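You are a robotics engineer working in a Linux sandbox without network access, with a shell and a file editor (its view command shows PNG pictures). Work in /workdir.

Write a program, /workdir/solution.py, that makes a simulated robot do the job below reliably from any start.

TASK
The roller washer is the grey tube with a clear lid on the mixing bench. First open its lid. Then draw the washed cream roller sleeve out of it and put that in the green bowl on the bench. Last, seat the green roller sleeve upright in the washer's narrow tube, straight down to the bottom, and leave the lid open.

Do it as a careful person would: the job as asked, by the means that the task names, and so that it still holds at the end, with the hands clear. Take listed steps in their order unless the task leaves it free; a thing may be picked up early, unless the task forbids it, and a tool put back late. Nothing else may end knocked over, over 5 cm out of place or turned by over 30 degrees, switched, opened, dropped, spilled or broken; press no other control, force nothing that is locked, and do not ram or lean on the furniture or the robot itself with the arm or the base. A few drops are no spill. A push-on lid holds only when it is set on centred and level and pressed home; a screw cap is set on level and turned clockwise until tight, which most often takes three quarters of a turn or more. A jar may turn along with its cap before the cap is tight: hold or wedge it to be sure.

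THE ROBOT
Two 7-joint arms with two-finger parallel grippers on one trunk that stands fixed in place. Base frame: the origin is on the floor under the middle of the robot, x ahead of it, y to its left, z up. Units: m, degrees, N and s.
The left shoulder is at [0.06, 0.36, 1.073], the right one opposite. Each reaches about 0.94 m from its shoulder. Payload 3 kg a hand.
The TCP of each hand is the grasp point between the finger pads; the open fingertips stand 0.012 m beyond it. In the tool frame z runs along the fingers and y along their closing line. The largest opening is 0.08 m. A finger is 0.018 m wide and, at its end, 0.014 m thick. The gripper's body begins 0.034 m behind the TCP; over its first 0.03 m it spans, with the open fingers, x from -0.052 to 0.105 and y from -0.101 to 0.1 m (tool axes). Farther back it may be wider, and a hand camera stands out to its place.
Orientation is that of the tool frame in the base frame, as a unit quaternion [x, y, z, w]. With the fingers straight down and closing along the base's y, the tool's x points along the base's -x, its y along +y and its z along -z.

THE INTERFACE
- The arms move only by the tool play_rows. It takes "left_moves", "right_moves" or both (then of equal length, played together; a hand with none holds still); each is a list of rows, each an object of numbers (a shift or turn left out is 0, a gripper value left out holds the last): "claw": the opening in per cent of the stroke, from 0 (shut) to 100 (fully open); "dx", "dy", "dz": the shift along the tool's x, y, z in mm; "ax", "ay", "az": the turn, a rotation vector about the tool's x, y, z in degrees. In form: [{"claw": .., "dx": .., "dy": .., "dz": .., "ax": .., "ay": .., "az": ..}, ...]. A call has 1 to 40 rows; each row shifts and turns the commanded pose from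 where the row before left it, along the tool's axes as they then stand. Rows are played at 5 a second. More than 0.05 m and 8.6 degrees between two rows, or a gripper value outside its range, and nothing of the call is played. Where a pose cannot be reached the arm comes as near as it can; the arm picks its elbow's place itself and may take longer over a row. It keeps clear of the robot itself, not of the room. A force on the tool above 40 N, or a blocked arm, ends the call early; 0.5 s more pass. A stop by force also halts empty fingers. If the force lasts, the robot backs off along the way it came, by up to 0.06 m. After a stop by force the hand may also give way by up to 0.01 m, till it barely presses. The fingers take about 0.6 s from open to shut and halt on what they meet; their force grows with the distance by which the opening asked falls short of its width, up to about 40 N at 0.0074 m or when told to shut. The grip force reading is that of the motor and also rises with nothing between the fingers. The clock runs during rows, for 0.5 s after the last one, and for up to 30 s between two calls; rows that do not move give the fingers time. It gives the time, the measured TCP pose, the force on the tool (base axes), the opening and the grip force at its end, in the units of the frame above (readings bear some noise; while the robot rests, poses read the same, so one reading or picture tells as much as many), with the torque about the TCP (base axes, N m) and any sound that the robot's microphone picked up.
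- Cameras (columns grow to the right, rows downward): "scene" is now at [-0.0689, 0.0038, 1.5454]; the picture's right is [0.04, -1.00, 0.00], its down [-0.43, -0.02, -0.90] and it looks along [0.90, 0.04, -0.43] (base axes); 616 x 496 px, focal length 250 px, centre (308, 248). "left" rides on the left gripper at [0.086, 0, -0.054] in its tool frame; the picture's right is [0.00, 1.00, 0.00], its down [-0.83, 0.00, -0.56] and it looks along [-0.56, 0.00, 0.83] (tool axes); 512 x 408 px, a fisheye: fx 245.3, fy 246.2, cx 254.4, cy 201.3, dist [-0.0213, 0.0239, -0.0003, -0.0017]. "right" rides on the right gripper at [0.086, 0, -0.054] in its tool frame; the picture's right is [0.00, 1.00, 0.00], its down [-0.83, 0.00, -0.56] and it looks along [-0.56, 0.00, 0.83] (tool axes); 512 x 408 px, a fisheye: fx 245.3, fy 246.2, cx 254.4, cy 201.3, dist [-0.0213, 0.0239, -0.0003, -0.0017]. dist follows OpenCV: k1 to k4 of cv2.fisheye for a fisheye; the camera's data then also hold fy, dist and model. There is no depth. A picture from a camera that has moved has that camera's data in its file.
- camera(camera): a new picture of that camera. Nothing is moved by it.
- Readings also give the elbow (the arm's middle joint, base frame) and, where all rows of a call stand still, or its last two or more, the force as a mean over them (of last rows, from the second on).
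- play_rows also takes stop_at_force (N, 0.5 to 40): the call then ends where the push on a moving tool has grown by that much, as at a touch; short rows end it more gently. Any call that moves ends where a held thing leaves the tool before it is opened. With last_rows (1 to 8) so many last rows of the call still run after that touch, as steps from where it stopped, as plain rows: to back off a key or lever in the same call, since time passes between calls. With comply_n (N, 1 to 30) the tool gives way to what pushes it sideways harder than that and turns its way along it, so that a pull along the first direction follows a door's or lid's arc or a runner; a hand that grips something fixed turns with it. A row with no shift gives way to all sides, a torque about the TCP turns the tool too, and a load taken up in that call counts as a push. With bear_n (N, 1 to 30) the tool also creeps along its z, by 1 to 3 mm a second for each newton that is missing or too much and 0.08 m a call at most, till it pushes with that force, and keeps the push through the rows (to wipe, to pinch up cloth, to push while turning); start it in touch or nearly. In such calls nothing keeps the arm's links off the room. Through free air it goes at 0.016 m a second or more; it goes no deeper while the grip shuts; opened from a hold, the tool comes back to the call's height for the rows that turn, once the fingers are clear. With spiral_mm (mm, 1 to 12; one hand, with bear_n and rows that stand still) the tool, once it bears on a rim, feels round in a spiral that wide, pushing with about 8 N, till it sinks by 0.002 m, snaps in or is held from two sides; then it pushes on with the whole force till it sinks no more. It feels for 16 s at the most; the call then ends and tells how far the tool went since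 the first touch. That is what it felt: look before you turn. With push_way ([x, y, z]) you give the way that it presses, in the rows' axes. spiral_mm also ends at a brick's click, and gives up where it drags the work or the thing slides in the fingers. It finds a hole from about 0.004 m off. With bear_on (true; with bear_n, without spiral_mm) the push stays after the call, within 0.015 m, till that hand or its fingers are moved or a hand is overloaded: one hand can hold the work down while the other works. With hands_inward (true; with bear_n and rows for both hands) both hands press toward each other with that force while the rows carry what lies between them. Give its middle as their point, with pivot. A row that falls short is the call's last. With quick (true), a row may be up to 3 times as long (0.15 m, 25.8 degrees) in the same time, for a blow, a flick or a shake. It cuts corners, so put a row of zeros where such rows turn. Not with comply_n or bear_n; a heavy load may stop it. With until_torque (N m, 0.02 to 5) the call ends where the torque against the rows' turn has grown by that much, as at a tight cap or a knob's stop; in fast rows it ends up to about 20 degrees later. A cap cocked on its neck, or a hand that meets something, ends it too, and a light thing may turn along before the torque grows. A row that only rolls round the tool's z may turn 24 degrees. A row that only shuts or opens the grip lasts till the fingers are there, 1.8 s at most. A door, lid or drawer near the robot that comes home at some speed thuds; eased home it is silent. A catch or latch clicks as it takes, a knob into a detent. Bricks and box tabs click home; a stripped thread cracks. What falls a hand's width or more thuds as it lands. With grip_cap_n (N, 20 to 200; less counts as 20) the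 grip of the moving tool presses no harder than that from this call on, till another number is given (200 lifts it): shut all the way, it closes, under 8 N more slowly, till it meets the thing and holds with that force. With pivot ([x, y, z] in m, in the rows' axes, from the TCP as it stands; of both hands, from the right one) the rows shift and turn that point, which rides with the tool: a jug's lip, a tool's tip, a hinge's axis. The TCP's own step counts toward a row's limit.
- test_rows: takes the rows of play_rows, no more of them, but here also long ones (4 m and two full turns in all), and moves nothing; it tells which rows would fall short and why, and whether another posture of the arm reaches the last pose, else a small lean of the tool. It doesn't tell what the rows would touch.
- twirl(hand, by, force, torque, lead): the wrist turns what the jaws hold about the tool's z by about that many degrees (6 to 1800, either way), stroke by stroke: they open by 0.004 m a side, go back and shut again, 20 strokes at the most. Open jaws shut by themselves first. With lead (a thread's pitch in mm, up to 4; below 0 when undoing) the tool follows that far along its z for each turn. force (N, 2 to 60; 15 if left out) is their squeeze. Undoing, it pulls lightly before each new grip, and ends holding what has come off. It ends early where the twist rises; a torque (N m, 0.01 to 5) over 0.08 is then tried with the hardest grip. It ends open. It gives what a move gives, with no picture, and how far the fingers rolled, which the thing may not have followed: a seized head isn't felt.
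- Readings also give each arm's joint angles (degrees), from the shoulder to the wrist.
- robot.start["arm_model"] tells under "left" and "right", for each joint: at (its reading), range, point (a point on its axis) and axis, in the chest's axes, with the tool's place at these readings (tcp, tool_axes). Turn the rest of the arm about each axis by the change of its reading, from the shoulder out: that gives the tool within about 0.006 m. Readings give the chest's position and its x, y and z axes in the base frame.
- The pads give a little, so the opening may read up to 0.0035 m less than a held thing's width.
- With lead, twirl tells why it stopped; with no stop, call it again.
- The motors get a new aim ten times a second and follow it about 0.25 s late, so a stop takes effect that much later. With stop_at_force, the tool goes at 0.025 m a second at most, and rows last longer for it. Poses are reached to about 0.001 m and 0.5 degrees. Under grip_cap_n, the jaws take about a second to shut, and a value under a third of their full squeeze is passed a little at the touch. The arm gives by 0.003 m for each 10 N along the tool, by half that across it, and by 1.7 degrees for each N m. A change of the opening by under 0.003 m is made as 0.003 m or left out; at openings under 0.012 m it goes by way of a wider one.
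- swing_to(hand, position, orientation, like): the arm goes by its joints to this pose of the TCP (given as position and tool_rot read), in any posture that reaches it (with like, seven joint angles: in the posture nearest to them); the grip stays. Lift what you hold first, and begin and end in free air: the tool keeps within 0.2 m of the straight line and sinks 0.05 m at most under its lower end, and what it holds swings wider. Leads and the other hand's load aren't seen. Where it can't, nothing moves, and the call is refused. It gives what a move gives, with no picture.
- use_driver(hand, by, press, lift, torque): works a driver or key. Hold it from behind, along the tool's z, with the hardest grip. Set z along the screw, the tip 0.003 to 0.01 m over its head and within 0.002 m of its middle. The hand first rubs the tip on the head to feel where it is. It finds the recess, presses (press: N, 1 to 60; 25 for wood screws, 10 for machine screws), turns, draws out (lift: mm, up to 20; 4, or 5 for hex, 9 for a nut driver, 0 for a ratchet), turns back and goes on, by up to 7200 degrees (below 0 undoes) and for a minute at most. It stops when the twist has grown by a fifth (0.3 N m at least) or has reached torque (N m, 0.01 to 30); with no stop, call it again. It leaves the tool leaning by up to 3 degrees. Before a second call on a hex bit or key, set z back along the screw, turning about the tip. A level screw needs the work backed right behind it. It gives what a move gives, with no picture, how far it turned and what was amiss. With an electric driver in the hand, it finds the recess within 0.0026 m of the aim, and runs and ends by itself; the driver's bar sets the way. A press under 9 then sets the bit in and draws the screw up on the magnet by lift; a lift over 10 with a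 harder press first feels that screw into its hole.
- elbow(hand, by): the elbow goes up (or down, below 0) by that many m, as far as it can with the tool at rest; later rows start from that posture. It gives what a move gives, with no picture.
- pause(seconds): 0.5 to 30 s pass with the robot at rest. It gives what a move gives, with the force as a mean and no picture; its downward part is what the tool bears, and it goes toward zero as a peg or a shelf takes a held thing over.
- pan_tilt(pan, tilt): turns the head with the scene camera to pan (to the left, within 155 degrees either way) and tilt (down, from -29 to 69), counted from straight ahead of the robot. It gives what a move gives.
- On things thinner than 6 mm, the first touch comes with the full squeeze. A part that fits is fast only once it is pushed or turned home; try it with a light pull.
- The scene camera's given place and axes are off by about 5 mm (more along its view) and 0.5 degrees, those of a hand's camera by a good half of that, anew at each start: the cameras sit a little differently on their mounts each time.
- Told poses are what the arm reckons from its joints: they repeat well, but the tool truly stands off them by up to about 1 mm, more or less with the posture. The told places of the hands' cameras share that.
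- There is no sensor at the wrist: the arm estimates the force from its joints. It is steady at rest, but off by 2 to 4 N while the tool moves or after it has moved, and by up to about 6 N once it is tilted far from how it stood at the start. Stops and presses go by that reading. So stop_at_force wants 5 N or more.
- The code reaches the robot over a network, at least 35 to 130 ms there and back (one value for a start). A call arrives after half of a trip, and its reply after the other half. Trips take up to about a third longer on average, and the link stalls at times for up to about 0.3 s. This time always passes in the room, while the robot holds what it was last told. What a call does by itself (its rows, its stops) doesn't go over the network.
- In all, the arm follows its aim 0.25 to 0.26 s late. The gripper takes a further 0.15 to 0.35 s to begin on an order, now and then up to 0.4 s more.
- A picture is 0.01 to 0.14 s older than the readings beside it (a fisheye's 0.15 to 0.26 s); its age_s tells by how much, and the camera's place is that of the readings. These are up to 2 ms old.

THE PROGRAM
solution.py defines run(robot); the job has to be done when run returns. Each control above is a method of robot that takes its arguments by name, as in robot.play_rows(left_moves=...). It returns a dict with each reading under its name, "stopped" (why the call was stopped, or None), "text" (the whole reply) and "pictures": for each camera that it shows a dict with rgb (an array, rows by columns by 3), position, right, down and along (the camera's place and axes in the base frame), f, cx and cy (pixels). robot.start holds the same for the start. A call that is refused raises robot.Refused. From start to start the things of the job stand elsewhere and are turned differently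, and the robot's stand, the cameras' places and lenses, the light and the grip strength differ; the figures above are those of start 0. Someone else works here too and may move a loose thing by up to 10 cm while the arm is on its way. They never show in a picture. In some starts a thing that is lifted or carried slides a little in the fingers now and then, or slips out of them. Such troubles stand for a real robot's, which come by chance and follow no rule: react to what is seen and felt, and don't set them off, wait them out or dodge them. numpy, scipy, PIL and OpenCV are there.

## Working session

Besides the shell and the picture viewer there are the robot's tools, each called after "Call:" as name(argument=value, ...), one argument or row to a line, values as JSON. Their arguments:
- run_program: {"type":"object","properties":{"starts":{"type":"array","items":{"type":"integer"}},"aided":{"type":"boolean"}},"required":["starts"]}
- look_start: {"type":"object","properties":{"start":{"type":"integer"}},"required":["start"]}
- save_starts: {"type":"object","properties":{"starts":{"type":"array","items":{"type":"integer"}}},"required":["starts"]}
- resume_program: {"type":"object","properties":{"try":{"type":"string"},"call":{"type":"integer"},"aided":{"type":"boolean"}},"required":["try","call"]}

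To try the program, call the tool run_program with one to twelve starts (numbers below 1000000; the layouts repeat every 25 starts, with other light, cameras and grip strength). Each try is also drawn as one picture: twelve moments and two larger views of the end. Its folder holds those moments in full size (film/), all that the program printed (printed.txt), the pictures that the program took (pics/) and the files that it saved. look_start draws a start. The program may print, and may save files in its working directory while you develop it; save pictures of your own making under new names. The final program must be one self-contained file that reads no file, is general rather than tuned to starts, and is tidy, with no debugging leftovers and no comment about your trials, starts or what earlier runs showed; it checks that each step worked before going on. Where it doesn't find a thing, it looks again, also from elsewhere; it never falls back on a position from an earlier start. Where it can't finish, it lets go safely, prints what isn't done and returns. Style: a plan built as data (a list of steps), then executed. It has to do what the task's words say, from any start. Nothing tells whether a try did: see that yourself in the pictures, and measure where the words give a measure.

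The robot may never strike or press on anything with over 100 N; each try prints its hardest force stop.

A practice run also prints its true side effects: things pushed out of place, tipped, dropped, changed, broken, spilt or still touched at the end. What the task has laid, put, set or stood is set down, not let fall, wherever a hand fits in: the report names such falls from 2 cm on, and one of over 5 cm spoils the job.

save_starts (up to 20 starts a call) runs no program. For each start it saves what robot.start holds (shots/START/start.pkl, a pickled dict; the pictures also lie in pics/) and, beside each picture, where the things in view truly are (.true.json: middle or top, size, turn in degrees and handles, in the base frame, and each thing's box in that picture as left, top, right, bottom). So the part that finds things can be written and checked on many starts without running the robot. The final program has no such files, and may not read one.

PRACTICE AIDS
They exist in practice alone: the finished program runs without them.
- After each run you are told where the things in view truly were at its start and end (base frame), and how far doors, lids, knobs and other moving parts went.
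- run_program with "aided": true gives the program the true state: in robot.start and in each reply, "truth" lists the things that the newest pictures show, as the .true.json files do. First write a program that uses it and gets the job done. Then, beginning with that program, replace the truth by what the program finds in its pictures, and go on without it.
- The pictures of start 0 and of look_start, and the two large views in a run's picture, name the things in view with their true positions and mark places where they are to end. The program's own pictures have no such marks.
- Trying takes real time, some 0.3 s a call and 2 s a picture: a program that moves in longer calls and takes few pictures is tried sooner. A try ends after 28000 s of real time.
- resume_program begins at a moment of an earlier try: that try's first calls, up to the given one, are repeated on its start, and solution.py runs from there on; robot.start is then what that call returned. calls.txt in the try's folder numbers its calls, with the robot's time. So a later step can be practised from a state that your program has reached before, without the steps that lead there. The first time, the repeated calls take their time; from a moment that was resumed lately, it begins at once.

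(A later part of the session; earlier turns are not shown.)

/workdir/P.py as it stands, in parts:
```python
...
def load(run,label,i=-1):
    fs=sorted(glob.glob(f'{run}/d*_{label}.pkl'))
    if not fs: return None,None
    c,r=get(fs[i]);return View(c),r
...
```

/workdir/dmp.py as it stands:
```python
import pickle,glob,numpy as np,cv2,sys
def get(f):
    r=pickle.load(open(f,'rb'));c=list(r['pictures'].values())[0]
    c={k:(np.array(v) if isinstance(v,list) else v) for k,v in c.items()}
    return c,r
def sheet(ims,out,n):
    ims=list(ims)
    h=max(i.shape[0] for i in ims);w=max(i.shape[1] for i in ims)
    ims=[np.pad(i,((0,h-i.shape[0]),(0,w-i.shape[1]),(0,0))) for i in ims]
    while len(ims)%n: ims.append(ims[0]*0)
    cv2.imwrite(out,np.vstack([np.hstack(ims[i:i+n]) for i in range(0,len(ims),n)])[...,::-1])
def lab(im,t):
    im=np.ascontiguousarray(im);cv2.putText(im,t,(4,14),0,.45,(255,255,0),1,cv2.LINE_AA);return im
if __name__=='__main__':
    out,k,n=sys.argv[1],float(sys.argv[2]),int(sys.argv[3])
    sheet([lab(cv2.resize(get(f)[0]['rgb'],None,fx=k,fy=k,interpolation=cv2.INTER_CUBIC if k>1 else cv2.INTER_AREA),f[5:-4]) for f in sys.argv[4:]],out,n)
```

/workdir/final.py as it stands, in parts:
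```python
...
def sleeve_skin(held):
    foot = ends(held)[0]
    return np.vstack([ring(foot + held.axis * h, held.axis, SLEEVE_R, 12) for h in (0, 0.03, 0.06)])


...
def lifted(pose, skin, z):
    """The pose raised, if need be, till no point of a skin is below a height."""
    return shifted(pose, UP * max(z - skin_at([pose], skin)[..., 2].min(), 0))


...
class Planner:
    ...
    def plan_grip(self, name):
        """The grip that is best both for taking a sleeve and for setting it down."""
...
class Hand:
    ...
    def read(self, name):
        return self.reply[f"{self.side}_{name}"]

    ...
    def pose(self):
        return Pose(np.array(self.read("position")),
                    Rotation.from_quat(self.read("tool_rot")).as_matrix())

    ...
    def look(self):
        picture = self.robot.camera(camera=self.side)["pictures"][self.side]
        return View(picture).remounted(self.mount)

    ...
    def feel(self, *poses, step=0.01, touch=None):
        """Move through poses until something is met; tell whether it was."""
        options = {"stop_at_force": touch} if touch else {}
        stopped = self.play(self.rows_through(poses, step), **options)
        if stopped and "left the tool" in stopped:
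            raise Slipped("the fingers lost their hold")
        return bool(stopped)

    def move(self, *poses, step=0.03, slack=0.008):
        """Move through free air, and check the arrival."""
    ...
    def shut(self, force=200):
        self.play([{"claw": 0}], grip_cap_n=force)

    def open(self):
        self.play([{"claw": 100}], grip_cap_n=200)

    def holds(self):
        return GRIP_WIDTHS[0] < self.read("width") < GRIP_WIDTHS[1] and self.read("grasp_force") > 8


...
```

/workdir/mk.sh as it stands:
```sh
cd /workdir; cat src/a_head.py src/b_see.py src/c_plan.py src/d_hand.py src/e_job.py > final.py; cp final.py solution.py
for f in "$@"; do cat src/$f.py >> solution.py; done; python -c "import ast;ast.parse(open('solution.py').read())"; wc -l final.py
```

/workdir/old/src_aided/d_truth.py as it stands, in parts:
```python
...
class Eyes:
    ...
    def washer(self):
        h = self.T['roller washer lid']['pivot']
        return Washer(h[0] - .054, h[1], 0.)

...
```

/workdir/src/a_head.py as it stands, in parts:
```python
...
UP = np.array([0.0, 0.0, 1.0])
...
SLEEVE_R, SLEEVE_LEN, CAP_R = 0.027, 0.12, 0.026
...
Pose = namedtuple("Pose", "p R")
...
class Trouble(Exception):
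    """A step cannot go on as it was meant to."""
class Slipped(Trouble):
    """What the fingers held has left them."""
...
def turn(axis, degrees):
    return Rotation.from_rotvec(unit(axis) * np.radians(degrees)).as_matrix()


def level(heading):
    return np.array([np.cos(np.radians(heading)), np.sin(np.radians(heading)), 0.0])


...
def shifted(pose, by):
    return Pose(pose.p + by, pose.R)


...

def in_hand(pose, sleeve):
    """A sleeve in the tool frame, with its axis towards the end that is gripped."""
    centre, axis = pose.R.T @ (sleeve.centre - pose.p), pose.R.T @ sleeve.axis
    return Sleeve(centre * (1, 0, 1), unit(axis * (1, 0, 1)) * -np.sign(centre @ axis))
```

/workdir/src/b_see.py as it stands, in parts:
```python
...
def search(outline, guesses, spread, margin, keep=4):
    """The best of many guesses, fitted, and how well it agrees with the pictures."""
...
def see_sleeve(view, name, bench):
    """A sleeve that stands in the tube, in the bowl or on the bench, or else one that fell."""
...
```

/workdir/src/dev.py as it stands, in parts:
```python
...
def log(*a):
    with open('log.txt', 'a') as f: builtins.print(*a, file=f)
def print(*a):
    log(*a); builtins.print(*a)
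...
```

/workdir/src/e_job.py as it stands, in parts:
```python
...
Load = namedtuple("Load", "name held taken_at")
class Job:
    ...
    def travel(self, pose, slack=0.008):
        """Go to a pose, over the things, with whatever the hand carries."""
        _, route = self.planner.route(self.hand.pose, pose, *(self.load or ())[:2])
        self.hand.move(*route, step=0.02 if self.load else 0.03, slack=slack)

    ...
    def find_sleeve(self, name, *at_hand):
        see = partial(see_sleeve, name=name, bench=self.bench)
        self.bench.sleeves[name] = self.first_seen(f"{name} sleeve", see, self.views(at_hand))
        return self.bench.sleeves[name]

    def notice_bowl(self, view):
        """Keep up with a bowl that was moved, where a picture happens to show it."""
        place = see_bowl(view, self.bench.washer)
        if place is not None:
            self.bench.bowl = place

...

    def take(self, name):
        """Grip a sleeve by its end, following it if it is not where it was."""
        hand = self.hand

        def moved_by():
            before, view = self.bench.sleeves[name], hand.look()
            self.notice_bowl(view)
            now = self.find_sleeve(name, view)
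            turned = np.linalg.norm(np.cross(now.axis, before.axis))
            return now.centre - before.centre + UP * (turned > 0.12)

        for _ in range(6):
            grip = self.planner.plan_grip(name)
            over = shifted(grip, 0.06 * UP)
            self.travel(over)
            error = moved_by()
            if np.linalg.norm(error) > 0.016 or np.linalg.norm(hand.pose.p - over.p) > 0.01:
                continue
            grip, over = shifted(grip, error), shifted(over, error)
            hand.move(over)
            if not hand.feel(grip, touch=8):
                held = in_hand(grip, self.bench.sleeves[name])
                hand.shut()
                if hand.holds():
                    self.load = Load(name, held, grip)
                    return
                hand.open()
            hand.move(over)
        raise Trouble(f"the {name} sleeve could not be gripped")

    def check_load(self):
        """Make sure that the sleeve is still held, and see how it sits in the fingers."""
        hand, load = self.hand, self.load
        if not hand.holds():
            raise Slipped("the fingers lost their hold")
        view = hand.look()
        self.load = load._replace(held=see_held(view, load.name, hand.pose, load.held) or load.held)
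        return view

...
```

```bash
cd /workdir && python - <<'E'
s=open('src/e_job.py').read()
a=s.index('    def take(self');b=s.index('    def check_load')
s=s[:a]+'''    def take(self, name):
        """Grip a sleeve by its end, following it if it is not where it was."""
        hand, sleeves = self.hand, self.bench.sleeves
        for _ in range(6):
            grip, before = self.planner.plan_grip(name), sleeves[name]
            over = shifted(grip, 0.06 * UP)
            self.travel(over)
            view = hand.look()
            self.notice_bowl(view)
            now = self.find_sleeve(name, view)
            if moved(before, now) > 0.016 or np.linalg.norm(hand.pose.p - over.p) > 0.01:
                continue
            grip, over = (shifted(pose, now.centre - before.centre) for pose in (grip, over))
            hand.move(over)
            if not hand.feel(grip, touch=8):
                sleeves[name] = see_sleeve(hand.look(), name, self.bench) or now
                if moved(now, sleeves[name]) < 0.01:
                    hand.shut()
                    if hand.holds():
                        self.load = Load(name, in_hand(grip, now), grip)
                        return
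                    hand.open()
            hand.move(over)
        raise Trouble(f"the {name} sleeve could not be gripped")

'''+s[b:]
open('src/e_job.py','w').write(s)
s=open('src/a_head.py').read()
s=s.replace('''def in_hand(''','''def moved(before, now):
    """About how far a sleeve's ends have gone between two sightings."""
    swing = np.linalg.norm(np.cross(before.axis, now.axis))
    return np.linalg.norm(now.centre - before.centre) + swing * SLEEVE_LEN / 2


def in_hand(''')
open('src/a_head.py','w').write(s)
E
sh mk.sh dev
```

```text
1058 final.py
```

Call:
run_program(
  starts=[56,60,63,72,54,51,57,68],
)

```text
start 56: the program ran to its end; ended at 151 s after 81 calls; force stops 0; side effects: none; picture: runs/013_start56/film.png
truly, at the start (base frame, m): roller washer lid middle [0.773, -0.21, 0.977], turned to -0.0 degrees (shut 0.0, open 120.0); used roller sleeve middle [0.78, -0.21, 0.916], turned 90.0 degrees; plaster bowl middle [0.906, -0.001, 0.863], turned 9.0 degrees; used roller sleeve middle [0.652, -0.178, 0.88], turned 161.0 degrees; water doser start button middle [0.836, 0.095, 1.22], slid to -0.0 (shut 0.0, open 0.004); water doser stopcock middle [0.882, 0.03, 1.171], turned to -0.0 degrees (shut 0.0, open 90.0); roller washer flow wheel middle [0.729, -0.21, 0.89], turned to 0.0 degrees (shut 0.0, open 360.0)
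truly, at the end (base frame, m): roller washer lid middle [0.896, -0.21, 0.975], turned to 116.1 degrees (shut 0.0, open 120.0); used roller sleeve middle [0.908, -0.001, 0.884], turned 111.0 degrees; plaster bowl middle [0.906, -0.001, 0.863], turned 8.0 degrees; used roller sleeve middle [0.776, -0.21, 0.916], turned 167.0 degrees; roller washer tube top [0.78, -0.21, 0.856], turned -90.0 degrees; water doser amount dial middle [0.832, 0.265, 1.205], turned to 0.0 degrees (shut 0.0, open 180.0)
truly, parts that move: roller washer lid turns from 0 (shut) to 120 (open) degrees: -0 at the start, -0 to 116.1 on the way, 116.1 at the end; water doser start button slides from 0 (shut) to 4 (open) mm: -0 at the start, -0 to -0 on the way, -0 at the end; water doser stopcock turns from 0 (shut) to 90 (open) degrees: -0 at the start, -0 to -0 on the way, -0 at the end; roller washer flow wheel turns from 0 (shut) to 360 (open) degrees: 0 at the start, 0 to 0 on the way, 0 at the end; water doser amount dial turns from 0 (shut) to 180 (open) degrees: 0 at the start, 0 to 0 on the way, 0 at the end; roller washer water valve turns from 0 (shut) to 90 (open) degrees: -0 at the start, -0 to -0 on the way, -0 at the end
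Done: the cream sleeve is in the bowl, the green one in the tube, the lid open.

start 60: the program ran to its end; ended at 131 s after 73 calls; force stops 0; side effects: none; picture: runs/013_start60/film.png
truly, at the start (base frame, m): roller washer lid middle [0.773, -0.16, 0.977], turned to -0.0 degrees (shut 0.0, open 120.0); used roller sleeve middle [0.78, -0.16, 0.916], turned 90.0 degrees; plaster bowl middle [0.893, 0.052, 0.863], turned 92.0 degrees; used roller sleeve middle [0.662, -0.024, 0.88], turned 69.0 degrees; water doser start button middle [0.836, 0.145, 1.22], slid to -0.0 (shut 0.0, open 0.004); roller washer flow wheel middle [0.729, -0.16, 0.89], turned to 0.0 degrees (shut 0.0, open 360.0); water doser amount dial middle [0.832, 0.315, 1.205], turned to 0.0 degrees (shut 0.0, open 180.0); water doser stopcock middle [0.882, 0.08, 1.171], turned to -0.0 degrees (shut 0.0, open 90.0); roller washer water valve middle [0.743, -0.075, 0.917], turned to -0.0 degrees (shut 0.0, open 90.0)
truly, at the end (base frame, m): roller washer lid middle [0.896, -0.16, 0.974], turned to 116.8 degrees (shut 0.0, open 120.0); used roller sleeve middle [0.893, 0.052, 0.884], turned 112.0 degrees; plaster bowl middle [0.893, 0.052, 0.863], turned 92.0 degrees; used roller sleeve middle [0.779, -0.161, 0.916], turned 45.0 degrees; roller washer tube top [0.78, -0.16, 0.856], turned -90.0 degrees; water doser amount dial middle [0.832, 0.315, 1.205], turned to 0.0 degrees (shut 0.0, open 180.0)
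truly, parts that move: roller washer lid turns from 0 (shut) to 120 (open) degrees: -0 at the start, -0 to 116.8 on the way, 116.8 at the end; water doser start button slides from 0 (shut) to 4 (open) mm: -0 at the start, -0 to -0 on the way, -0 at the end; roller washer flow wheel turns from 0 (shut) to 360 (open) degrees: 0 at the start, 0 to 0 on the way, 0 at the end; water doser amount dial turns from 0 (shut) to 180 (open) degrees: 0 at the start, 0 to 0 on the way, 0 at the end; water doser stopcock turns from 0 (shut) to 90 (open) degrees: -0 at the start, -0 to -0 on the way, -0 at the end; roller washer water valve turns from 0 (shut) to 90 (open) degrees: -0 at the start, -0 to -0 on the way, -0 at the end
Done: the cream sleeve is in the bowl, the green one in the tube, the lid open.

start 63: the program ran to its end; ended at 124 s after 71 calls; force stops 0; side effects: none; picture: runs/013_start63/film.png
truly, at the start (base frame, m): roller washer lid middle [0.773, 0.14, 0.977], turned to -0.0 degrees (shut 0.0, open 120.0); used roller sleeve middle [0.78, 0.14, 0.916], turned 90.0 degrees; plaster bowl middle [0.682, 0.337, 0.863], turned -104.0 degrees; used roller sleeve middle [0.65, 0.013, 0.88], turned -45.0 degrees; water doser stopcock middle [0.882, 0.38, 1.171], turned to -0.0 degrees (shut 0.0, open 90.0); roller washer water valve middle [0.743, 0.225, 0.917], turned to -0.0 degrees (shut 0.0, open 90.0); roller washer flow wheel middle [0.729, 0.14, 0.89], turned to 0.0 degrees (shut 0.0, open 360.0)
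truly, at the end (base frame, m): roller washer lid middle [0.896, 0.14, 0.975], turned to 116.4 degrees (shut 0.0, open 120.0); used roller sleeve middle [0.681, 0.337, 0.884], turned 104.0 degrees; plaster bowl middle [0.682, 0.337, 0.863], turned -104.0 degrees; used roller sleeve middle [0.778, 0.141, 0.916], turned -31.0 degrees; roller washer tube top [0.78, 0.14, 0.856], turned -90.0 degrees; filling spatula middle [0.408, -0.762, 1.208], turned -92.0 degrees; filling spatula middle [0.494, -0.757, 1.208], turned -91.0 degrees; water doser start button middle [0.835, 0.445, 1.22], slid to -0.0 (shut 0.0, open 0.004)
truly, parts that move: roller washer lid turns from 0 (shut) to 120 (open) degrees: -0 at the start, -0 to 116.4 on the way, 116.4 at the end; water doser stopcock turns from 0 (shut) to 90 (open) degrees: -0 at the start, -0 to -0 on the way, -0 at the end; roller washer water valve turns from 0 (shut) to 90 (open) degrees: -0 at the start, -0 to -0 on the way, -0 at the end; roller washer flow wheel turns from 0 (shut) to 360 (open) degrees: 0 at the start, 0 to 0 on the way, 0 at the end; water doser start button slides from 0 (shut) to 4 (open) mm: -0 at the start, -0 to -0 on the way, -0 at the end
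Done: the cream sleeve is in the bowl, the green one in the tube, the lid open.

start 72: the program ran to its end; ended at 133 s after 74 calls; force stops 0; side effects: none; picture: runs/013_start72/film.png
truly, at the start (base frame, m): roller washer lid middle [0.774, -0.16, 0.977], turned to -0.0 degrees (shut 0.0, open 120.0); used roller sleeve middle [0.78, -0.16, 0.916], turned 90.0 degrees; plaster bowl middle [0.737, 0.053, 0.863], turned 90.0 degrees; used roller sleeve middle [0.62, 0.141, 0.88], turned -27.0 degrees; water doser amount dial middle [0.832, 0.315, 1.205], turned to 0.0 degrees (shut 0.0, open 180.0); water doser stopcock middle [0.882, 0.08, 1.171], turned to -0.0 degrees (shut 0.0, open 90.0); roller washer water valve middle [0.743, -0.075, 0.917], turned to -0.0 degrees (shut 0.0, open 90.0)
truly, at the end (base frame, m): roller washer lid middle [0.896, -0.16, 0.974], turned to 117.0 degrees (shut 0.0, open 120.0); used roller sleeve middle [0.738, 0.054, 0.884], turned 126.0 degrees; plaster bowl middle [0.737, 0.053, 0.863], turned 90.0 degrees; used roller sleeve middle [0.779, -0.159, 0.916], turned -63.0 degrees; roller washer tube top [0.78, -0.16, 0.856], turned -90.0 degrees; water doser amount dial middle [0.832, 0.315, 1.205], turned to 0.0 degrees (shut 0.0, open 180.0)
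truly, parts that move: roller washer lid turns from 0 (shut) to 120 (open) degrees: -0 at the start, -0 to 117 on the way, 117 at the end; water doser amount dial turns from 0 (shut) to 180 (open) degrees: 0 at the start, 0 to 0 on the way, 0 at the end; water doser stopcock turns from 0 (shut) to 90 (open) degrees: -0 at the start, -0 to -0 on the way, -0 at the end; roller washer water valve turns from 0 (shut) to 90 (open) degrees: -0 at the start, -0 to -0 on the way, -0 at the end; roller washer flow wheel turns from 0 (shut) to 360 (open) degrees: 0 at the start, 0 to 0 on the way, 0 at the end
Done: the cream sleeve is in the bowl, the green one in the tube, the lid open.

start 54: the program ran to its end; ended at 128 s after 73 calls; force stops 0; side effects: none; picture: runs/013_start54/film.png
truly, at the start (base frame, m): roller washer lid middle [0.774, -0.16, 0.977], turned to -0.0 degrees (shut 0.0, open 120.0); used roller sleeve middle [0.78, -0.16, 0.916], turned 90.0 degrees; plaster bowl middle [0.646, 0.017, 0.863], turned 118.0 degrees; used roller sleeve middle [0.671, -0.134, 0.88], turned 164.0 degrees; water doser start button middle [0.836, 0.145, 1.22], slid to -0.0 (shut 0.0, open 0.004); water doser stopcock middle [0.882, 0.08, 1.171], turned to -0.0 degrees (shut 0.0, open 90.0); roller washer water valve middle [0.743, -0.075, 0.917], turned to -0.0 degrees (shut 0.0, open 90.0); water doser amount dial middle [0.832, 0.315, 1.205], turned to 0.0 degrees (shut 0.0, open 180.0)
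truly, at the end (base frame, m): roller washer lid middle [0.897, -0.16, 0.973], turned to 118.5 degrees (shut 0.0, open 120.0); used roller sleeve middle [0.646, 0.017, 0.884], turned 127.0 degrees; plaster bowl middle [0.646, 0.017, 0.863], turned 118.0 degrees; used roller sleeve middle [0.779, -0.159, 0.916], turned 167.0 degrees; roller washer tube top [0.78, -0.16, 0.856], turned -90.0 degrees; water doser amount dial middle [0.832, 0.315, 1.205], turned to 0.0 degrees (shut 0.0, open 180.0)
truly, parts that move: roller washer lid turns from 0 (shut) to 120 (open) degrees: -0 at the start, -0 to 118.5 on the way, 118.5 at the end; water doser start button slides from 0 (shut) to 4 (open) mm: -0 at the start, -0 to -0 on the way, -0 at the end; water doser stopcock turns from 0 (shut) to 90 (open) degrees: -0 at the start, -0 to -0 on the way, -0 at the end; roller washer water valve turns from 0 (shut) to 90 (open) degrees: -0 at the start, -0 to -0 on the way, -0 at the end; water doser amount dial turns from 0 (shut) to 180 (open) degrees: 0 at the start, 0 to 0 on the way, 0 at the end; roller washer flow wheel turns from 0 (shut) to 360 (open) degrees: 0 at the start, 0 to 0 on the way, 0 at the end
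Done: the cream sleeve is in the bowl, the green one in the tube, the lid open.

start 51: the program ran to its end; ended at 125 s after 71 calls; force stops 0; side effects: none; picture: runs/013_start51/film.png
truly, at the start (base frame, m): roller washer lid middle [0.773, -0.16, 0.977], turned to -0.0 degrees (shut 0.0, open 120.0); used roller sleeve middle [0.78, -0.16, 0.916], turned 90.0 degrees; plaster bowl middle [0.779, 0.044, 0.863], turned -106.0 degrees; used roller sleeve middle [0.661, -0.277, 0.88], turned -85.0 degrees; water doser start button middle [0.836, 0.145, 1.22], slid to -0.0 (shut 0.0, open 0.004); water doser stopcock middle [0.882, 0.08, 1.171], turned to -0.0 degrees (shut 0.0, open 90.0); water doser amount dial middle [0.832, 0.315, 1.205], turned to 0.0 degrees (shut 0.0, open 180.0)
truly, at the end (base frame, m): roller washer lid middle [0.896, -0.16, 0.974], turned to 116.8 degrees (shut 0.0, open 120.0); used roller sleeve middle [0.779, 0.044, 0.884], turned 132.0 degrees; plaster bowl middle [0.779, 0.044, 0.863], turned -106.0 degrees; used roller sleeve middle [0.778, -0.159, 0.916], turned -66.0 degrees; roller washer tube top [0.78, -0.16, 0.856], turned -90.0 degrees; water doser amount dial middle [0.832, 0.315, 1.205], turned to 0.0 degrees (shut 0.0, open 180.0)
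truly, parts that move: roller washer lid turns from 0 (shut) to 120 (open) degrees: -0 at the start, -0 to 116.8 on the way, 116.8 at the end; water doser start button slides from 0 (shut) to 4 (open) mm: -0 at the start, -0 to -0 on the way, -0 at the end; water doser stopcock turns from 0 (shut) to 90 (open) degrees: -0 at the start, -0 to -0 on the way, -0 at the end; water doser amount dial turns from 0 (shut) to 180 (open) degrees: 0 at the start, 0 to 0 on the way, 0 at the end; roller washer water valve turns from 0 (shut) to 90 (open) degrees: -0 at the start, -0 to -0 on the way, -0 at the end; roller washer flow wheel turns from 0 (shut) to 360 (open) degrees: 0 at the start, 0 to 0 on the way, 0 at the end
Done: the cream sleeve is in the bowl, the green one in the tube, the lid open.

start 57: the program ran to its end; ended at 125 s after 74 calls; force stops 0; side effects: none; picture: runs/013_start57/film.png
truly, at the start (base frame, m): roller washer lid middle [0.773, -0.16, 0.977], turned to -0.0 degrees (shut 0.0, open 120.0); used roller sleeve middle [0.78, -0.16, 0.916], turned 90.0 degrees; plaster bowl middle [0.719, 0.03, 0.863], turned 90.0 degrees; used roller sleeve middle [0.636, -0.217, 0.88], turned -106.0 degrees; water doser start button middle [0.836, 0.145, 1.22], slid to -0.0 (shut 0.0, open 0.004); water doser stopcock middle [0.882, 0.08, 1.171], turned to -0.0 degrees (shut 0.0, open 90.0); water doser amount dial middle [0.832, 0.315, 1.205], turned to 0.0 degrees (shut 0.0, open 180.0)
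truly, at the end (base frame, m): roller washer lid middle [0.896, -0.16, 0.975], turned to 116.6 degrees (shut 0.0, open 120.0); used roller sleeve middle [0.719, 0.03, 0.884], turned 133.0 degrees; plaster bowl middle [0.719, 0.03, 0.863], turned 90.0 degrees; used roller sleeve middle [0.78, -0.16, 0.916], turned -93.0 degrees; roller washer tube top [0.78, -0.16, 0.856], turned -90.0 degrees; water doser amount dial middle [0.832, 0.315, 1.205], turned to 0.0 degrees (shut 0.0, open 180.0)
truly, parts that move: roller washer lid turns from 0 (shut) to 120 (open) degrees: -0 at the start, -0 to 116.6 on the way, 116.6 at the end; water doser start button slides from 0 (shut) to 4 (open) mm: -0 at the start, -0 to -0 on the way, -0 at the end; water doser stopcock turns from 0 (shut) to 90 (open) degrees: -0 at the start, -0 to -0 on the way, -0 at the end; water doser amount dial turns from 0 (shut) to 180 (open) degrees: 0 at the start, 0 to 0 on the way, 0 at the end; roller washer water valve turns from 0 (shut) to 90 (open) degrees: -0 at the start, -0 to -0 on the way, -0 at the end; roller washer flow wheel turns from 0 (shut) to 360 (open) degrees: 0 at the start, 0 to 0 on the way, 0 at the end
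Done: the cream sleeve is in the bowl, the green one in the tube, the lid open.

start 68: the program ran to its end; ended at 130 s after 74 calls; force stops 0; side effects: none; picture: runs/013_start68/film.png
truly, at the start (base frame, m): roller washer lid middle [0.773, -0.16, 0.977], turned to -0.0 degrees (shut 0.0, open 120.0); used roller sleeve middle [0.78, -0.16, 0.916], turned 90.0 degrees; plaster bowl middle [0.737, 0.051, 0.863], turned 90.0 degrees; used roller sleeve middle [0.604, -0.264, 0.88], turned 96.0 degrees; water doser amount dial middle [0.832, 0.315, 1.205], turned to 0.0 degrees (shut 0.0, open 180.0); water doser stopcock middle [0.882, 0.08, 1.171], turned to -0.0 degrees (shut 0.0, open 90.0); roller washer water valve middle [0.743, -0.075, 0.917], turned to -0.0 degrees (shut 0.0, open 90.0); roller washer flow wheel middle [0.729, -0.16, 0.89], turned to 0.0 degrees (shut 0.0, open 360.0)
truly, at the end (base frame, m): roller washer lid middle [0.895, -0.16, 0.976], turned to 115.7 degrees (shut 0.0, open 120.0); used roller sleeve middle [0.736, 0.052, 0.884], turned 126.0 degrees; plaster bowl middle [0.737, 0.051, 0.863], turned 90.0 degrees; used roller sleeve middle [0.779, -0.16, 0.916], turned 113.0 degrees; roller washer tube top [0.78, -0.16, 0.856], turned -90.0 degrees; water doser amount dial middle [0.832, 0.315, 1.205], turned to 0.0 degrees (shut 0.0, open 180.0)
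truly, parts that move: roller washer lid turns from 0 (shut) to 120 (open) degrees: -0 at the start, -0 to 115.7 on the way, 115.7 at the end; water doser amount dial turns from 0 (shut) to 180 (open) degrees: 0 at the start, 0 to 0 on the way, 0 at the end; water doser stopcock turns from 0 (shut) to 90 (open) degrees: -0 at the start, -0 to -0 on the way, -0 at the end; roller washer water valve turns from 0 (shut) to 90 (open) degrees: -0 at the start, -0 to -0 on the way, -0 at the end; roller washer flow wheel turns from 0 (shut) to 360 (open) degrees: 0 at the start, 0 to 0 on the way, 0 at the end; water doser start button slides from 0 (shut) to 4 (open) mm: -0 at the start, -0 to -0 on the way, -0 at the end
Done: the cream sleeve is in the bowl, the green one in the tube, the lid open.
```

```bash
cd /workdir && cat > summ.py <<'E'
import sys,re,ast,numpy as np
for run in sys.argv[1:]:
    L=open(run+'/log.txt').read().splitlines();out=[];F=[];J=[];pics=0
    for i,l in enumerate(L):
        if l.startswith('#') and ' F ' in l:
            F.append(np.linalg.norm(ast.literal_eval(re.search(r' F (\[.*?\])',l)[1])));J.append(ast.literal_eval(re.search(r' J (\[.*?\])',l)[1]))
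            if 'stopped' in l and 'deliver 1' not in l: out.append('STOP '+l.split()[0]+l.split()[1][-18:]+l[l.index('stopped')+7:][:60])
        if ' pic ' in l:
            pics+=1
            if 'views' in l and 'withdraw' not in l and pics>1: out.append('LOOKOUT'+l.split()[0])
        if l.startswith('Trouble') or l.startswith('Not'): out.append(l[-50:])
        if 'see_held None' in l: out.append('heldNone')
        m=re.match(r'\s+see_held \[(.*)\]',l)
        if m and np.abs(np.array(m[1].split(),float)).max()>4: out.append('slid['+m[1]+']')
        m=re.match(r'\s+route (.*)',l)
        if m and float(m[1])>2.5: out.append('route'+m[1])
        m=re.match(r'\s+plan_descent \(np.float64\((.*?)\)(.*)',l)
        if m and float(m[1])>2.5: out.append('descent'+m[1]+m[2])
        if 'see_sleeve Sleeve' in l:
            s=float(L[i-1].rsplit(',',1)[1].strip(' )'))
            if s<.62: out.append('sl%.2f'%s)
        if 'see_sleeve None' in l: out.append('slNone')
    J=np.array(J);print(run[5:],'pics',pics,'F %.0f'%max(F),'J4',J[:,3].min(),J[:,3].max(),'J5',J[:,4].min(),'J6',J[:,5].min(),'J7',J[:,6].min(),*out)
E
python summ.py runs/013*; sed -n '/transfer\/take\/shut/,/deliver\/open/p' runs/013_start56/log.txt | head -40 | cut -c1-200
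```

```text
013_start51 pics 20 F 9 J4 65 128 J5 -30 J6 20 J7 -183
013_start54 pics 20 F 5 J4 66 128 J5 -21 J6 20 J7 -188 slNone
013_start56 pics 25 F 9 J4 52 129 J5 -27 J6 18 J7 -174 slNone descent4.5, 23, ((20, 0), (15, 0))) slNone LOOKOUT#53
013_start57 pics 20 F 6 J4 65 129 J5 -29 J6 19 J7 -185
013_start60 pics 20 F 7 J4 48 129 J5 -25 J6 14 J7 -173 descent6.7, 6, ((20, 10), (15, 0)))
013_start63 pics 20 F 12 J4 64 128 J5 -20 J6 18 J7 -182
013_start68 pics 20 F 7 J4 66 137 J5 -35 J6 18 J7 -175
013_start72 pics 20 F 10 J4 66 128 J5 -21 J6 20 J7 -176
#42 transfer/take/shut 1 t 71.9 [0.7792, -0.2094, 0.9579] F [3.8, 0.2, 1.4] w 0.0535 27.0 J [9, 30, 3, 100, -12, 28, -161] 
#43 transfer/deliver/move 7 t 73.9 [0.7796, -0.2102, 1.0577] F [2.7, -0.8, -2.5] w 0.0535 27.6 J [9, 23, 4, 95, -8, 40, -164] 
#44 pic d12 transfer/deliver/check_load
    search (array([ 0.7812, -0.2101,  1.0167, -0.0139, -0.0004,  0.9983]), 0.83)
    see_held [ 2.6  0.  -0.1]
    search (array([ 0.9059, -0.0045]), 0.64)
    plan_descent (np.float64(4.5), 23, ((20, 0), (15, 0)))
    route 2.1
#45 transfer/deliver/travel/move 17 t 79.7 [0.8738, -0.0188, 1.0273] F [1.2, -0.1, -2.7] w 0.0535 27.3 J [16, 51, 11, 64, -14, 25, -173] 
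#46 pic d13 transfer/deliver/check_load
    search (array([ 0.8873, -0.0124,  0.9897, -0.3117, -0.138 ,  0.9401]), 0.82)
    see_held [ 0.2  0.  -0.5]
    search (array([0.907 , 0.0002]), 0.66)
#47 transfer/deliver/move 1 t 82.2 [0.8735, -0.0133, 1.0247] F [1.0, -0.8, -1.8] w 0.0535 27.1 J [16, 52, 10, 63, -14, 25, -172] 
#48 transfer/deliver 11 stop=6 t 87.1 [0.8835, -0.0104, 0.9283] F [0.9, -0.3, 0.4] w 0.0535 27.3 J [18, 64, 9, 52, -13, 28, -174] stopped in row 11 (right hand): the force on the tool changed by as mu
#49 transfer/deliver/open 1 t 88.3 [0.8835, -0.0104, 0.9282] F [0.5, -0.4, 0.0] w 0.0795 0.1 J [18, 64, 9, 52, -12, 28, -174] 
#59 transfer/take/shut 1 t 111.5 [0.6506, -0.1769, 0.9228] F [3.8, 1.0, -0.2] w 0.0533 27.7 J [23, 18, -6, 124, -27, 22, -124] 
#60 transfer/deliver/move 10 t 114.1 [0.6508, -0.177, 1.0587] F [1.7, 1.3, -1.2] w 0.0533 27.1 J [21, 5, -2, 120, -19, 38, -133] 
#61 pic d18 transfer/deliver/check_load
    search (array([ 0.652 , -0.1779,  1.0178,  0.0124,  0.0035,  0.9979]), 0.83)
    see_held [ 1.5  0.  -0.6]
    search (array([ 0.9078, -0.0007]), 0.29)
    plan_descent (np.float64(1.0), -8, ((0, 0), (0, 0)))
    route 0.1
#62 transfer/deliver/travel/move 9 t 118.6 [0.7761, -0.2099, 1.0548] F [3.5, -1.6, 0.0] w 0.0533 27.7 J [16, 23, -4, 96, -10, 40, -152] 
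#63 pic d19 transfer/deliver/check_load
    search (array([ 0.7793, -0.2103,  1.0145, -0.017 , -0.0018,  0.9998]), 0.8)
    see_held [1.9 0.  0.2]
#64 transfer/deliver/move 1 t 120.8 [0.7765, -0.2093, 1.0543] F [1.6, -0.9, -0.8] w 0.0533 26.5 J [16, 24, -3, 95, -10, 42, -152] 
#65 transfer/deliver 11 stop=6 t 125.6 [0.7751, -0.2091, 0.9587] F [2.0, -0.4, -0.2] w 0.0533 26.8 J [15, 30, -3, 100, -12, 30, -150] stopped in row 11 (right hand): the force on the tool changed by a
#66 transfer/deliver/open 1 t 126.8 [0.7751, -0.2091, 0.9587] F [1.8, -0.2, -0.3] w 0.0799 0.0 J [15, 30, -3, 100, -12, 30, -150] 
```

```bash
cd /workdir && sed -n '/^#49/,/^#56/p' runs/013_start56/log.txt | cut -c1-200; grep -B6 -A8 'see_sleeve None' runs/013_start54/log.txt | cut -c1-170;  grep -B6 -A6 'see_sleeve None' runs/013_start56/log.txt | head -14| cut -c1-170; cd /workdir; python dmp.py v/a.png 0.8 3 runs/013_start56/d{03,02,13,14,15,16}*
```

```text
#49 transfer/deliver/open 1 t 88.3 [0.8835, -0.0104, 0.9282] F [0.5, -0.4, 0.0] w 0.0795 0.1 J [18, 64, 9, 52, -12, 28, -174] 
#50 transfer/deliver/move 4 t 89.9 [0.8732, -0.0141, 1.0259] F [2.4, 1.9, -2.4] w 0.0795 0.0 J [16, 52, 10, 64, -14, 24, -172] 
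#51 pic d14 _run_code/transfer
    search (array([ 0.9066, -0.0016]), 0.94)
    search (array([ 0.7933, -0.195 ,  0.916 , -0.    , -0.    ,  1.    ]), 0.0)
    search (array([ 0.9054,  0.0004,  0.8851, -0.0001,  0.0004,  1.    ]), 0.5)
    search (array([ 0.7766,  0.061 ,  0.8798, -0.    ,  0.    ,  1.    ]), 0.22)
    search (array([ 0.7393,  0.0736,  0.8807,  0.5322, -0.1769,  0.8271]), 0.55)
    see_sleeve None
    route 1.0
#52 find_sleeve/views/travel/move 11 t 98.1 [0.7396, -0.2095, 1.1404] F [2.6, 0.8, -0.3] w 0.0795 0.1 J [14, 8, -1, 112, -20, 21, -152] 
#53 pic d15 transfer/find_sleeve/views
    search (array([ 0.7915, -0.2217,  0.9159, -0.    ,  0.    ,  1.    ]), 0.13)
    search (array([ 0.9093,  0.0036,  0.8842, -0.    ,  0.    ,  1.    ]), 0.67)
    see_sleeve Sleeve(centre=array([0.9093, 0.0036, 0.8842]), axis=array([0., 0., 1.]))
    plan_grip (array([ 0.6507, -0.1768,  0.9217]), array([ 0.3622, -0.0955, -0.9272]), array([ 0.8965, -0.2364,  0.3746]))
    route 0.2
#54 transfer/take/travel/move 9 t 102.1 [0.6503, -0.1774, 0.9811] F [1.6, -0.9, -1.3] w 0.0795 0.1 J [23, 12, -5, 124, -24, 28, -127] 
#55 pic d16 transfer/take
    search (array([0.9051, 0.0211]), 0.19)
    search (array([ 0.7572, -0.2125,  0.9159, -0.    ,  0.    ,  1.    ]), 0.06)
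    search (array([ 0.6514, -0.1772,  0.8807,  0.0011,  0.0012,  1.    ]), 0.74)
    see_sleeve Sleeve(centre=array([ 0.6514, -0.1772,  0.8807]), axis=array([0., 0., 1.]))
#56 transfer/take/move 1 t 105.2 [0.6523, -0.1776, 0.9824] F [0.5, -0.7, -1.7] w 0.0795 0.0 J [23, 12, -5, 123, -24, 28, -128] 
    search (array([ 0.7829, -0.1605,  0.7774]), 0.52)
    measure_washer (array([ 0.7809, -0.1595,  0.2215]), array([-0.0019,  0.0021,  0.0059,  0.0008,  0.0005,  0.0017]))
    search (array([0.6484, 0.016 ]), 0.83)
    search (array([ 0.6273,  0.0303,  0.884 , -0.    , -0.    ,  1.    ]), 0.04)
    search (array([ 0.6731, -0.1338,  0.8808, -0.0004,  0.0004,  1.    ]), 0.49)
    search (array([ 0.6862, -0.1445,  0.8939, -0.1994,  0.1804,  0.9091]), 0.34)
    see_sleeve None
    search (array([ 0.6686,  0.0337,  0.8839,  0.    , -0.    ,  1.    ]), 0.03)
    search (array([ 0.6724, -0.1337,  0.8799, -0.0004,  0.0003,  1.    ]), 0.83)
    see_sleeve Sleeve(centre=array([ 0.6724, -0.1337,  0.8799]), axis=array([0., 0., 1.]))
#12 pic d05 _run_code/open_lid
    search (array([0.4082]), 0.94)
    route 0.0
#13 open_lid/pull_lid/travel/move 3 t 27.4 [0.6963, -0.1599, 1.0318] F [-0.5, 1.3, 0.9] w 0.0799 0.0 J [19, 14, -1, 112, -10, 35, -155] 
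#14 open_lid/pull_lid/move 4 t 28.8 [0.7159, -0.1599, 0.9812] F [0.0, 0.8, 1.3] w 0.0799 0.1 J [19, 21, -1, 109, -11, 31, -154] 
    search (array([ 0.7824, -0.2135,  0.0867]), 0.45)
    measure_washer (array([ 0.7785, -0.2098, -0.0693]), array([-0.0043,  0.0014,  0.0029, -0.0076,  0.0022,  0.0017]))
    search (array([ 0.9066, -0.0033]), 0.62)
    search (array([0.9273, 0.0185, 0.8841, 0.    , 0.    , 1.    ]), 0.04)
    search (array([ 0.6497, -0.1763,  0.8799,  0.0003, -0.    ,  1.    ]), 0.52)
    search (array([ 0.6594, -0.182 ,  0.8897, -0.0944,  0.0812,  0.875 ]), 0.42)
    see_sleeve None
    search (array([0.9313, 0.0219, 0.8845, 0.0001, 0.0001, 1.    ]), 0.17)
    search (array([ 0.6507, -0.1768,  0.8797, -0.0008,  0.0002,  1.    ]), 0.67)
    see_sleeve Sleeve(centre=array([ 0.6507, -0.1768,  0.8797]), axis=array([0., 0., 1.]))
#12 pic d05 _run_code/open_lid
    search (array([-0.4323]), 0.83)
    route 0.0
--
```

View /workdir/v/a.png

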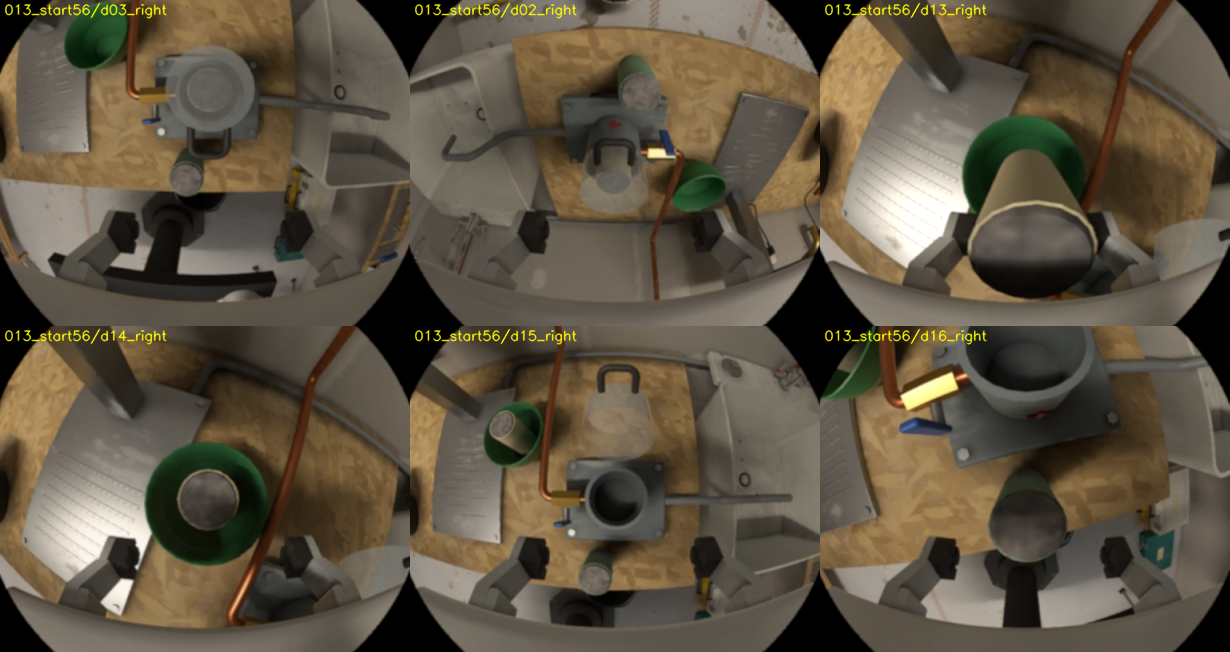

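```bash
cd /workdir && cat > src/topple.py <<'E'

# ======== practice only: lay the green sleeve down to exercise the recovery
_deliver = Job.deliver
DONE = []
def deliver(self, name):
    if name == WHO and not DONE:
        DONE.append(1); hand = self.hand
        rng = np.random.default_rng(int(1e6 * abs(self.bench.washer[2])))
        self.bench.sleeves.pop(name)
        if name == 'green':
            way = rng.choice([-120, -90, -60, 60, 90, 120]) + rng.uniform(-15, 15)
            p = hand.pose
            hand.move(shifted(p, 0.03 * UP), step=0.015)
            R = turn(level(way + 90), 30)
            foot = p.p - 0.1 * UP
            hand.feel(Pose(foot + R @ (p.p - foot) + 0.03 * UP, R @ p.R), step=0.015)
        else:
            hand.move(lifted(hand.pose, sleeve_skin(self.load.held), 0.956), step=0.015)
            goal = self.bench.goal(name)[0]; way = rng.uniform(0.6, 1.0)
            hand.move(shifted(hand.pose, way * (goal - hand.pose.p) * (1, 1, 0)), step=0.02, slack=0.05)
        log('TOPPLE', way)
        hand.open()
        raise Slipped('dropped for practice')
    _deliver(self, name)
Job.deliver = deliver
WHO = 'green'
E
sh mk.sh dev topple; python - <<'E'
import pickle
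r=pickle.load(open('/workdir/runs/012_start8/d13_left.pkl','rb'))
print([t for t in r['truth'] if 'sleeve' in t['name']])
E
```

```text
1058 final.py
[{'name': 'used roller sleeve', 'centre': [0.768, 0.146, 1.017], 'size': [0.054, 0.054, 0.12], 'yaw': 98.0, 'tilt': 0, 'foot_top_z': [0.957, 1.078]}, {'name': 'used roller sleeve', 'centre': [0.672, 0.139, 0.88], 'size': [0.054, 0.054, 0.12], 'yaw': -39.0, 'tilt': 0, 'foot_top_z': [0.82, 0.94]}]
```

Call:
run_program(
  starts=[0,8,22,16],
  aided=true,
)

```text
start 0: the program ran to its end; ended at 431 s after 190 calls; force stops 0; side effects: used sleeve on the floor; picture: runs/014_start0/film.png
truly, at the start (base frame, m): roller washer lid middle [0.773, -0.21, 0.977], turned to -0.0 degrees (shut 0.0, open 120.0); used roller sleeve middle [0.78, -0.21, 0.916], turned 90.0 degrees; plaster bowl middle [0.802, -0.002, 0.863], turned -97.0 degrees; used roller sleeve middle [0.635, -0.332, 0.88], turned 53.0 degrees; water doser stopcock middle [0.882, 0.03, 1.171], turned to -0.0 degrees (shut 0.0, open 90.0); roller washer water valve middle [0.743, -0.125, 0.917], turned to -0.0 degrees (shut 0.0, open 90.0)
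truly, at the end (base frame, m): roller washer lid middle [0.895, -0.21, 0.976], turned to 115.8 degrees (shut 0.0, open 120.0); used roller sleeve middle [0.803, 0.0, 0.884], turned 114.0 degrees; plaster bowl middle [0.802, -0.002, 0.863], turned -97.0 degrees; used roller sleeve middle [0.551, -0.497, 0.027], turned 173.0 degrees; roller washer tube top [0.78, -0.21, 0.856], turned -90.0 degrees; water doser amount dial middle [0.832, 0.265, 1.205], turned to 0.0 degrees (shut 0.0, open 180.0)
truly, parts that move: roller washer lid turns from 0 (shut) to 120 (open) degrees: -0 at the start, -0 to 115.8 on the way, 115.8 at the end; water doser stopcock turns from 0 (shut) to 90 (open) degrees: -0 at the start, -0 to -0 on the way, -0 at the end; roller washer water valve turns from 0 (shut) to 90 (open) degrees: -0 at the start, -0 to -0 on the way, -0 at the end; water doser amount dial turns from 0 (shut) to 180 (open) degrees: 0 at the start, 0 to 0 on the way, 0 at the end; roller washer flow wheel turns from 0 (shut) to 360 (open) degrees: 0 at the start, 0 to 0 on the way, 0 at the end
Trouble while trying to seat the green sleeve in the tube: dropped for practice.
Trouble while trying to seat the green sleeve in the tube: the green sleeve is nowhere to be seen.
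Trouble while trying to seat the green sleeve in the tube: the green sleeve is nowhere to be seen.
Trouble while trying to seat the green sleeve in the tube: the green sleeve is nowhere to be seen.
Trouble while trying to seat the green sleeve in the tube: the green sleeve is nowhere to be seen.
Trouble while trying to seat the green sleeve in the tube: the green sleeve is nowhere to be seen.
Not done: seat the green sleeve in the tube; leave the lid open, with the hands clear.

start 8: the program ran to its end; ended at 957 s after 352 calls; force stops 0; side effects: none; picture: runs/014_start8/film.png
truly, at the start (base frame, m): roller washer lid middle [0.773, 0.14, 0.977], turned to -0.0 degrees (shut 0.0, open 120.0); used roller sleeve middle [0.769, 0.146, 0.916], turned 97.0 degrees; plaster bowl middle [0.727, 0.33, 0.863], turned 168.0 degrees; used roller sleeve middle [0.672, 0.139, 0.88], turned -39.0 degrees; water doser stopcock middle [0.882, 0.38, 1.171], turned to -0.0 degrees (shut 0.0, open 90.0); roller washer water valve middle [0.743, 0.225, 0.917], turned to -0.0 degrees (shut 0.0, open 90.0); water doser amount dial middle [0.831, 0.615, 1.205], turned to 0.0 degrees (shut 0.0, open 180.0)
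truly, at the end (base frame, m): roller washer lid middle [0.896, 0.14, 0.975], turned to 116.3 degrees (shut 0.0, open 120.0); used roller sleeve middle [0.729, 0.329, 0.884], turned 155.0 degrees; plaster bowl middle [0.727, 0.33, 0.863], turned 168.0 degrees; used roller sleeve middle [0.611, 0.086, 0.847], turned -49.0 degrees; roller washer tube top [0.78, 0.14, 0.856], turned -90.0 degrees; filling spatula middle [0.408, -0.762, 1.208], turned -92.0 degrees; filling spatula middle [0.494, -0.757, 1.208], turned -91.0 degrees; water doser start button middle [0.835, 0.445, 1.22], slid to -0.0 (shut 0.0, open 0.004)
truly, parts that move: roller washer lid turns from 0 (shut) to 120 (open) degrees: -0 at the start, -0 to 116.3 on the way, 116.3 at the end; water doser stopcock turns from 0 (shut) to 90 (open) degrees: -0 at the start, -0 to -0 on the way, -0 at the end; roller washer water valve turns from 0 (shut) to 90 (open) degrees: -0 at the start, -0 to -0 on the way, -0 at the end; water doser amount dial turns from 0 (shut) to 180 (open) degrees: 0 at the start, 0 to 0 on the way, 0 at the end; water doser start button slides from 0 (shut) to 4 (open) mm: -0 at the start, -0 to -0 on the way, -0 at the end; roller washer flow wheel turns from 0 (shut) to 360 (open) degrees: 0 at the start, 0 to 0 on the way, 0 at the end
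Trouble while trying to put the cream sleeve in the bowl: the fingers lost their hold.
Trouble while trying to seat the green sleeve in the tube: dropped for practice.
Trouble while trying to seat the green sleeve in the tube: the green sleeve could not be gripped.
Trouble while trying to seat the green sleeve in the tube: the green sleeve could not be gripped.
Trouble while trying to seat the green sleeve in the tube: the green sleeve could not be gripped.
Trouble while trying to seat the green sleeve in the tube: the green sleeve could not be gripped.
Trouble while trying to seat the green sleeve in the tube: the green sleeve could not be gripped.
Not done: seat the green sleeve in the tube; leave the lid open, with the hands clear.

start 22: the program ran to its end; ended at 162 s after 96 calls; force stops 0; side effects: none; picture: runs/014_start22/film.png
truly, at the start (base frame, m): roller washer lid middle [0.773, -0.16, 0.977], turned to -0.0 degrees (shut 0.0, open 120.0); used roller sleeve middle [0.78, -0.16, 0.916], turned 90.0 degrees; plaster bowl middle [0.737, 0.053, 0.863], turned 90.0 degrees; used roller sleeve middle [0.62, 0.141, 0.88], turned -27.0 degrees; water doser start button middle [0.836, 0.145, 1.22], slid to -0.0 (shut 0.0, open 0.004); water doser amount dial middle [0.832, 0.315, 1.205], turned to 0.0 degrees (shut 0.0, open 180.0); water doser stopcock middle [0.882, 0.08, 1.171], turned to -0.0 degrees (shut 0.0, open 90.0)
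truly, at the end (base frame, m): roller washer lid middle [0.897, -0.16, 0.974], turned to 117.6 degrees (shut 0.0, open 120.0); used roller sleeve middle [0.741, 0.05, 0.884], turned 127.0 degrees; plaster bowl middle [0.74, 0.051, 0.863], turned 91.0 degrees; used roller sleeve middle [0.777, -0.16, 0.916], turned -72.0 degrees; roller washer tube top [0.78, -0.16, 0.856], turned -90.0 degrees; water doser amount dial middle [0.832, 0.315, 1.205], turned to 0.0 degrees (shut 0.0, open 180.0)
truly, parts that move: roller washer lid turns from 0 (shut) to 120 (open) degrees: -0 at the start, -0 to 117.6 on the way, 117.6 at the end; water doser start button slides from 0 (shut) to 4 (open) mm: -0 at the start, -0 to -0 on the way, -0 at the end; water doser amount dial turns from 0 (shut) to 180 (open) degrees: 0 at the start, 0 to 0 on the way, 0 at the end; water doser stopcock turns from 0 (shut) to 90 (open) degrees: -0 at the start, -0 to -0 on the way, -0 at the end; roller washer water valve turns from 0 (shut) to 90 (open) degrees: -0 at the start, -0 to -0 on the way, -0 at the end; roller washer flow wheel turns from 0 (shut) to 360 (open) degrees: 0 at the start, 0 to 0 on the way, 0 at the end
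Trouble while trying to seat the green sleeve in the tube: dropped for practice.
Done: the cream sleeve is in the bowl, the green one in the tube, the lid open.

start 16: the program ran to its end; ended at 318 s after 132 calls; force stops 0; side effects: none; picture: runs/014_start16/film.png
truly, at the start (base frame, m): roller washer lid middle [0.824, -0.01, 0.977], turned to -0.0 degrees (shut 0.0, open 120.0); used roller sleeve middle [0.842, -0.005, 0.916], turned 109.0 degrees; plaster bowl middle [0.721, 0.15, 0.863], turned -84.0 degrees; used roller sleeve middle [0.66, 0.012, 0.88], turned -64.0 degrees; water doser start button middle [0.886, 0.295, 1.22], slid to -0.0 (shut 0.0, open 0.004)
truly, at the end (base frame, m): roller washer lid middle [0.946, -0.01, 0.975], turned to 116.5 degrees (shut 0.0, open 120.0); used roller sleeve middle [0.722, 0.15, 0.884], turned 101.0 degrees; plaster bowl middle [0.721, 0.151, 0.863], turned -84.0 degrees; used roller sleeve middle [0.83, -0.009, 0.916], turned -74.0 degrees; roller washer tube top [0.83, -0.01, 0.856], turned -90.0 degrees
truly, parts that move: roller washer lid turns from 0 (shut) to 120 (open) degrees: -0 at the start, -0 to 116.5 on the way, 116.5 at the end; water doser start button slides from 0 (shut) to 4 (open) mm: -0 at the start, -0 to -0 on the way, -0 at the end; roller washer water valve turns from 0 (shut) to 90 (open) degrees: -0 at the start, -0 to -0 on the way, -0 at the end; water doser stopcock turns from 0 (shut) to 90 (open) degrees: -0 at the start, -0 to -0 on the way, -0 at the end; roller washer flow wheel turns from 0 (shut) to 360 (open) degrees: 0 at the start, 0 to 0 on the way, 0 at the end; water doser amount dial turns from 0 (shut) to 180 (open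) degrees: 0 at the start, 0 to 0 on the way, 0 at the end
Trouble while trying to seat the green sleeve in the tube: dropped for practice.
Trouble while trying to seat the green sleeve in the tube: the green sleeve could not be gripped.
Done: the cream sleeve is in the bowl, the green one in the tube, the lid open.
```

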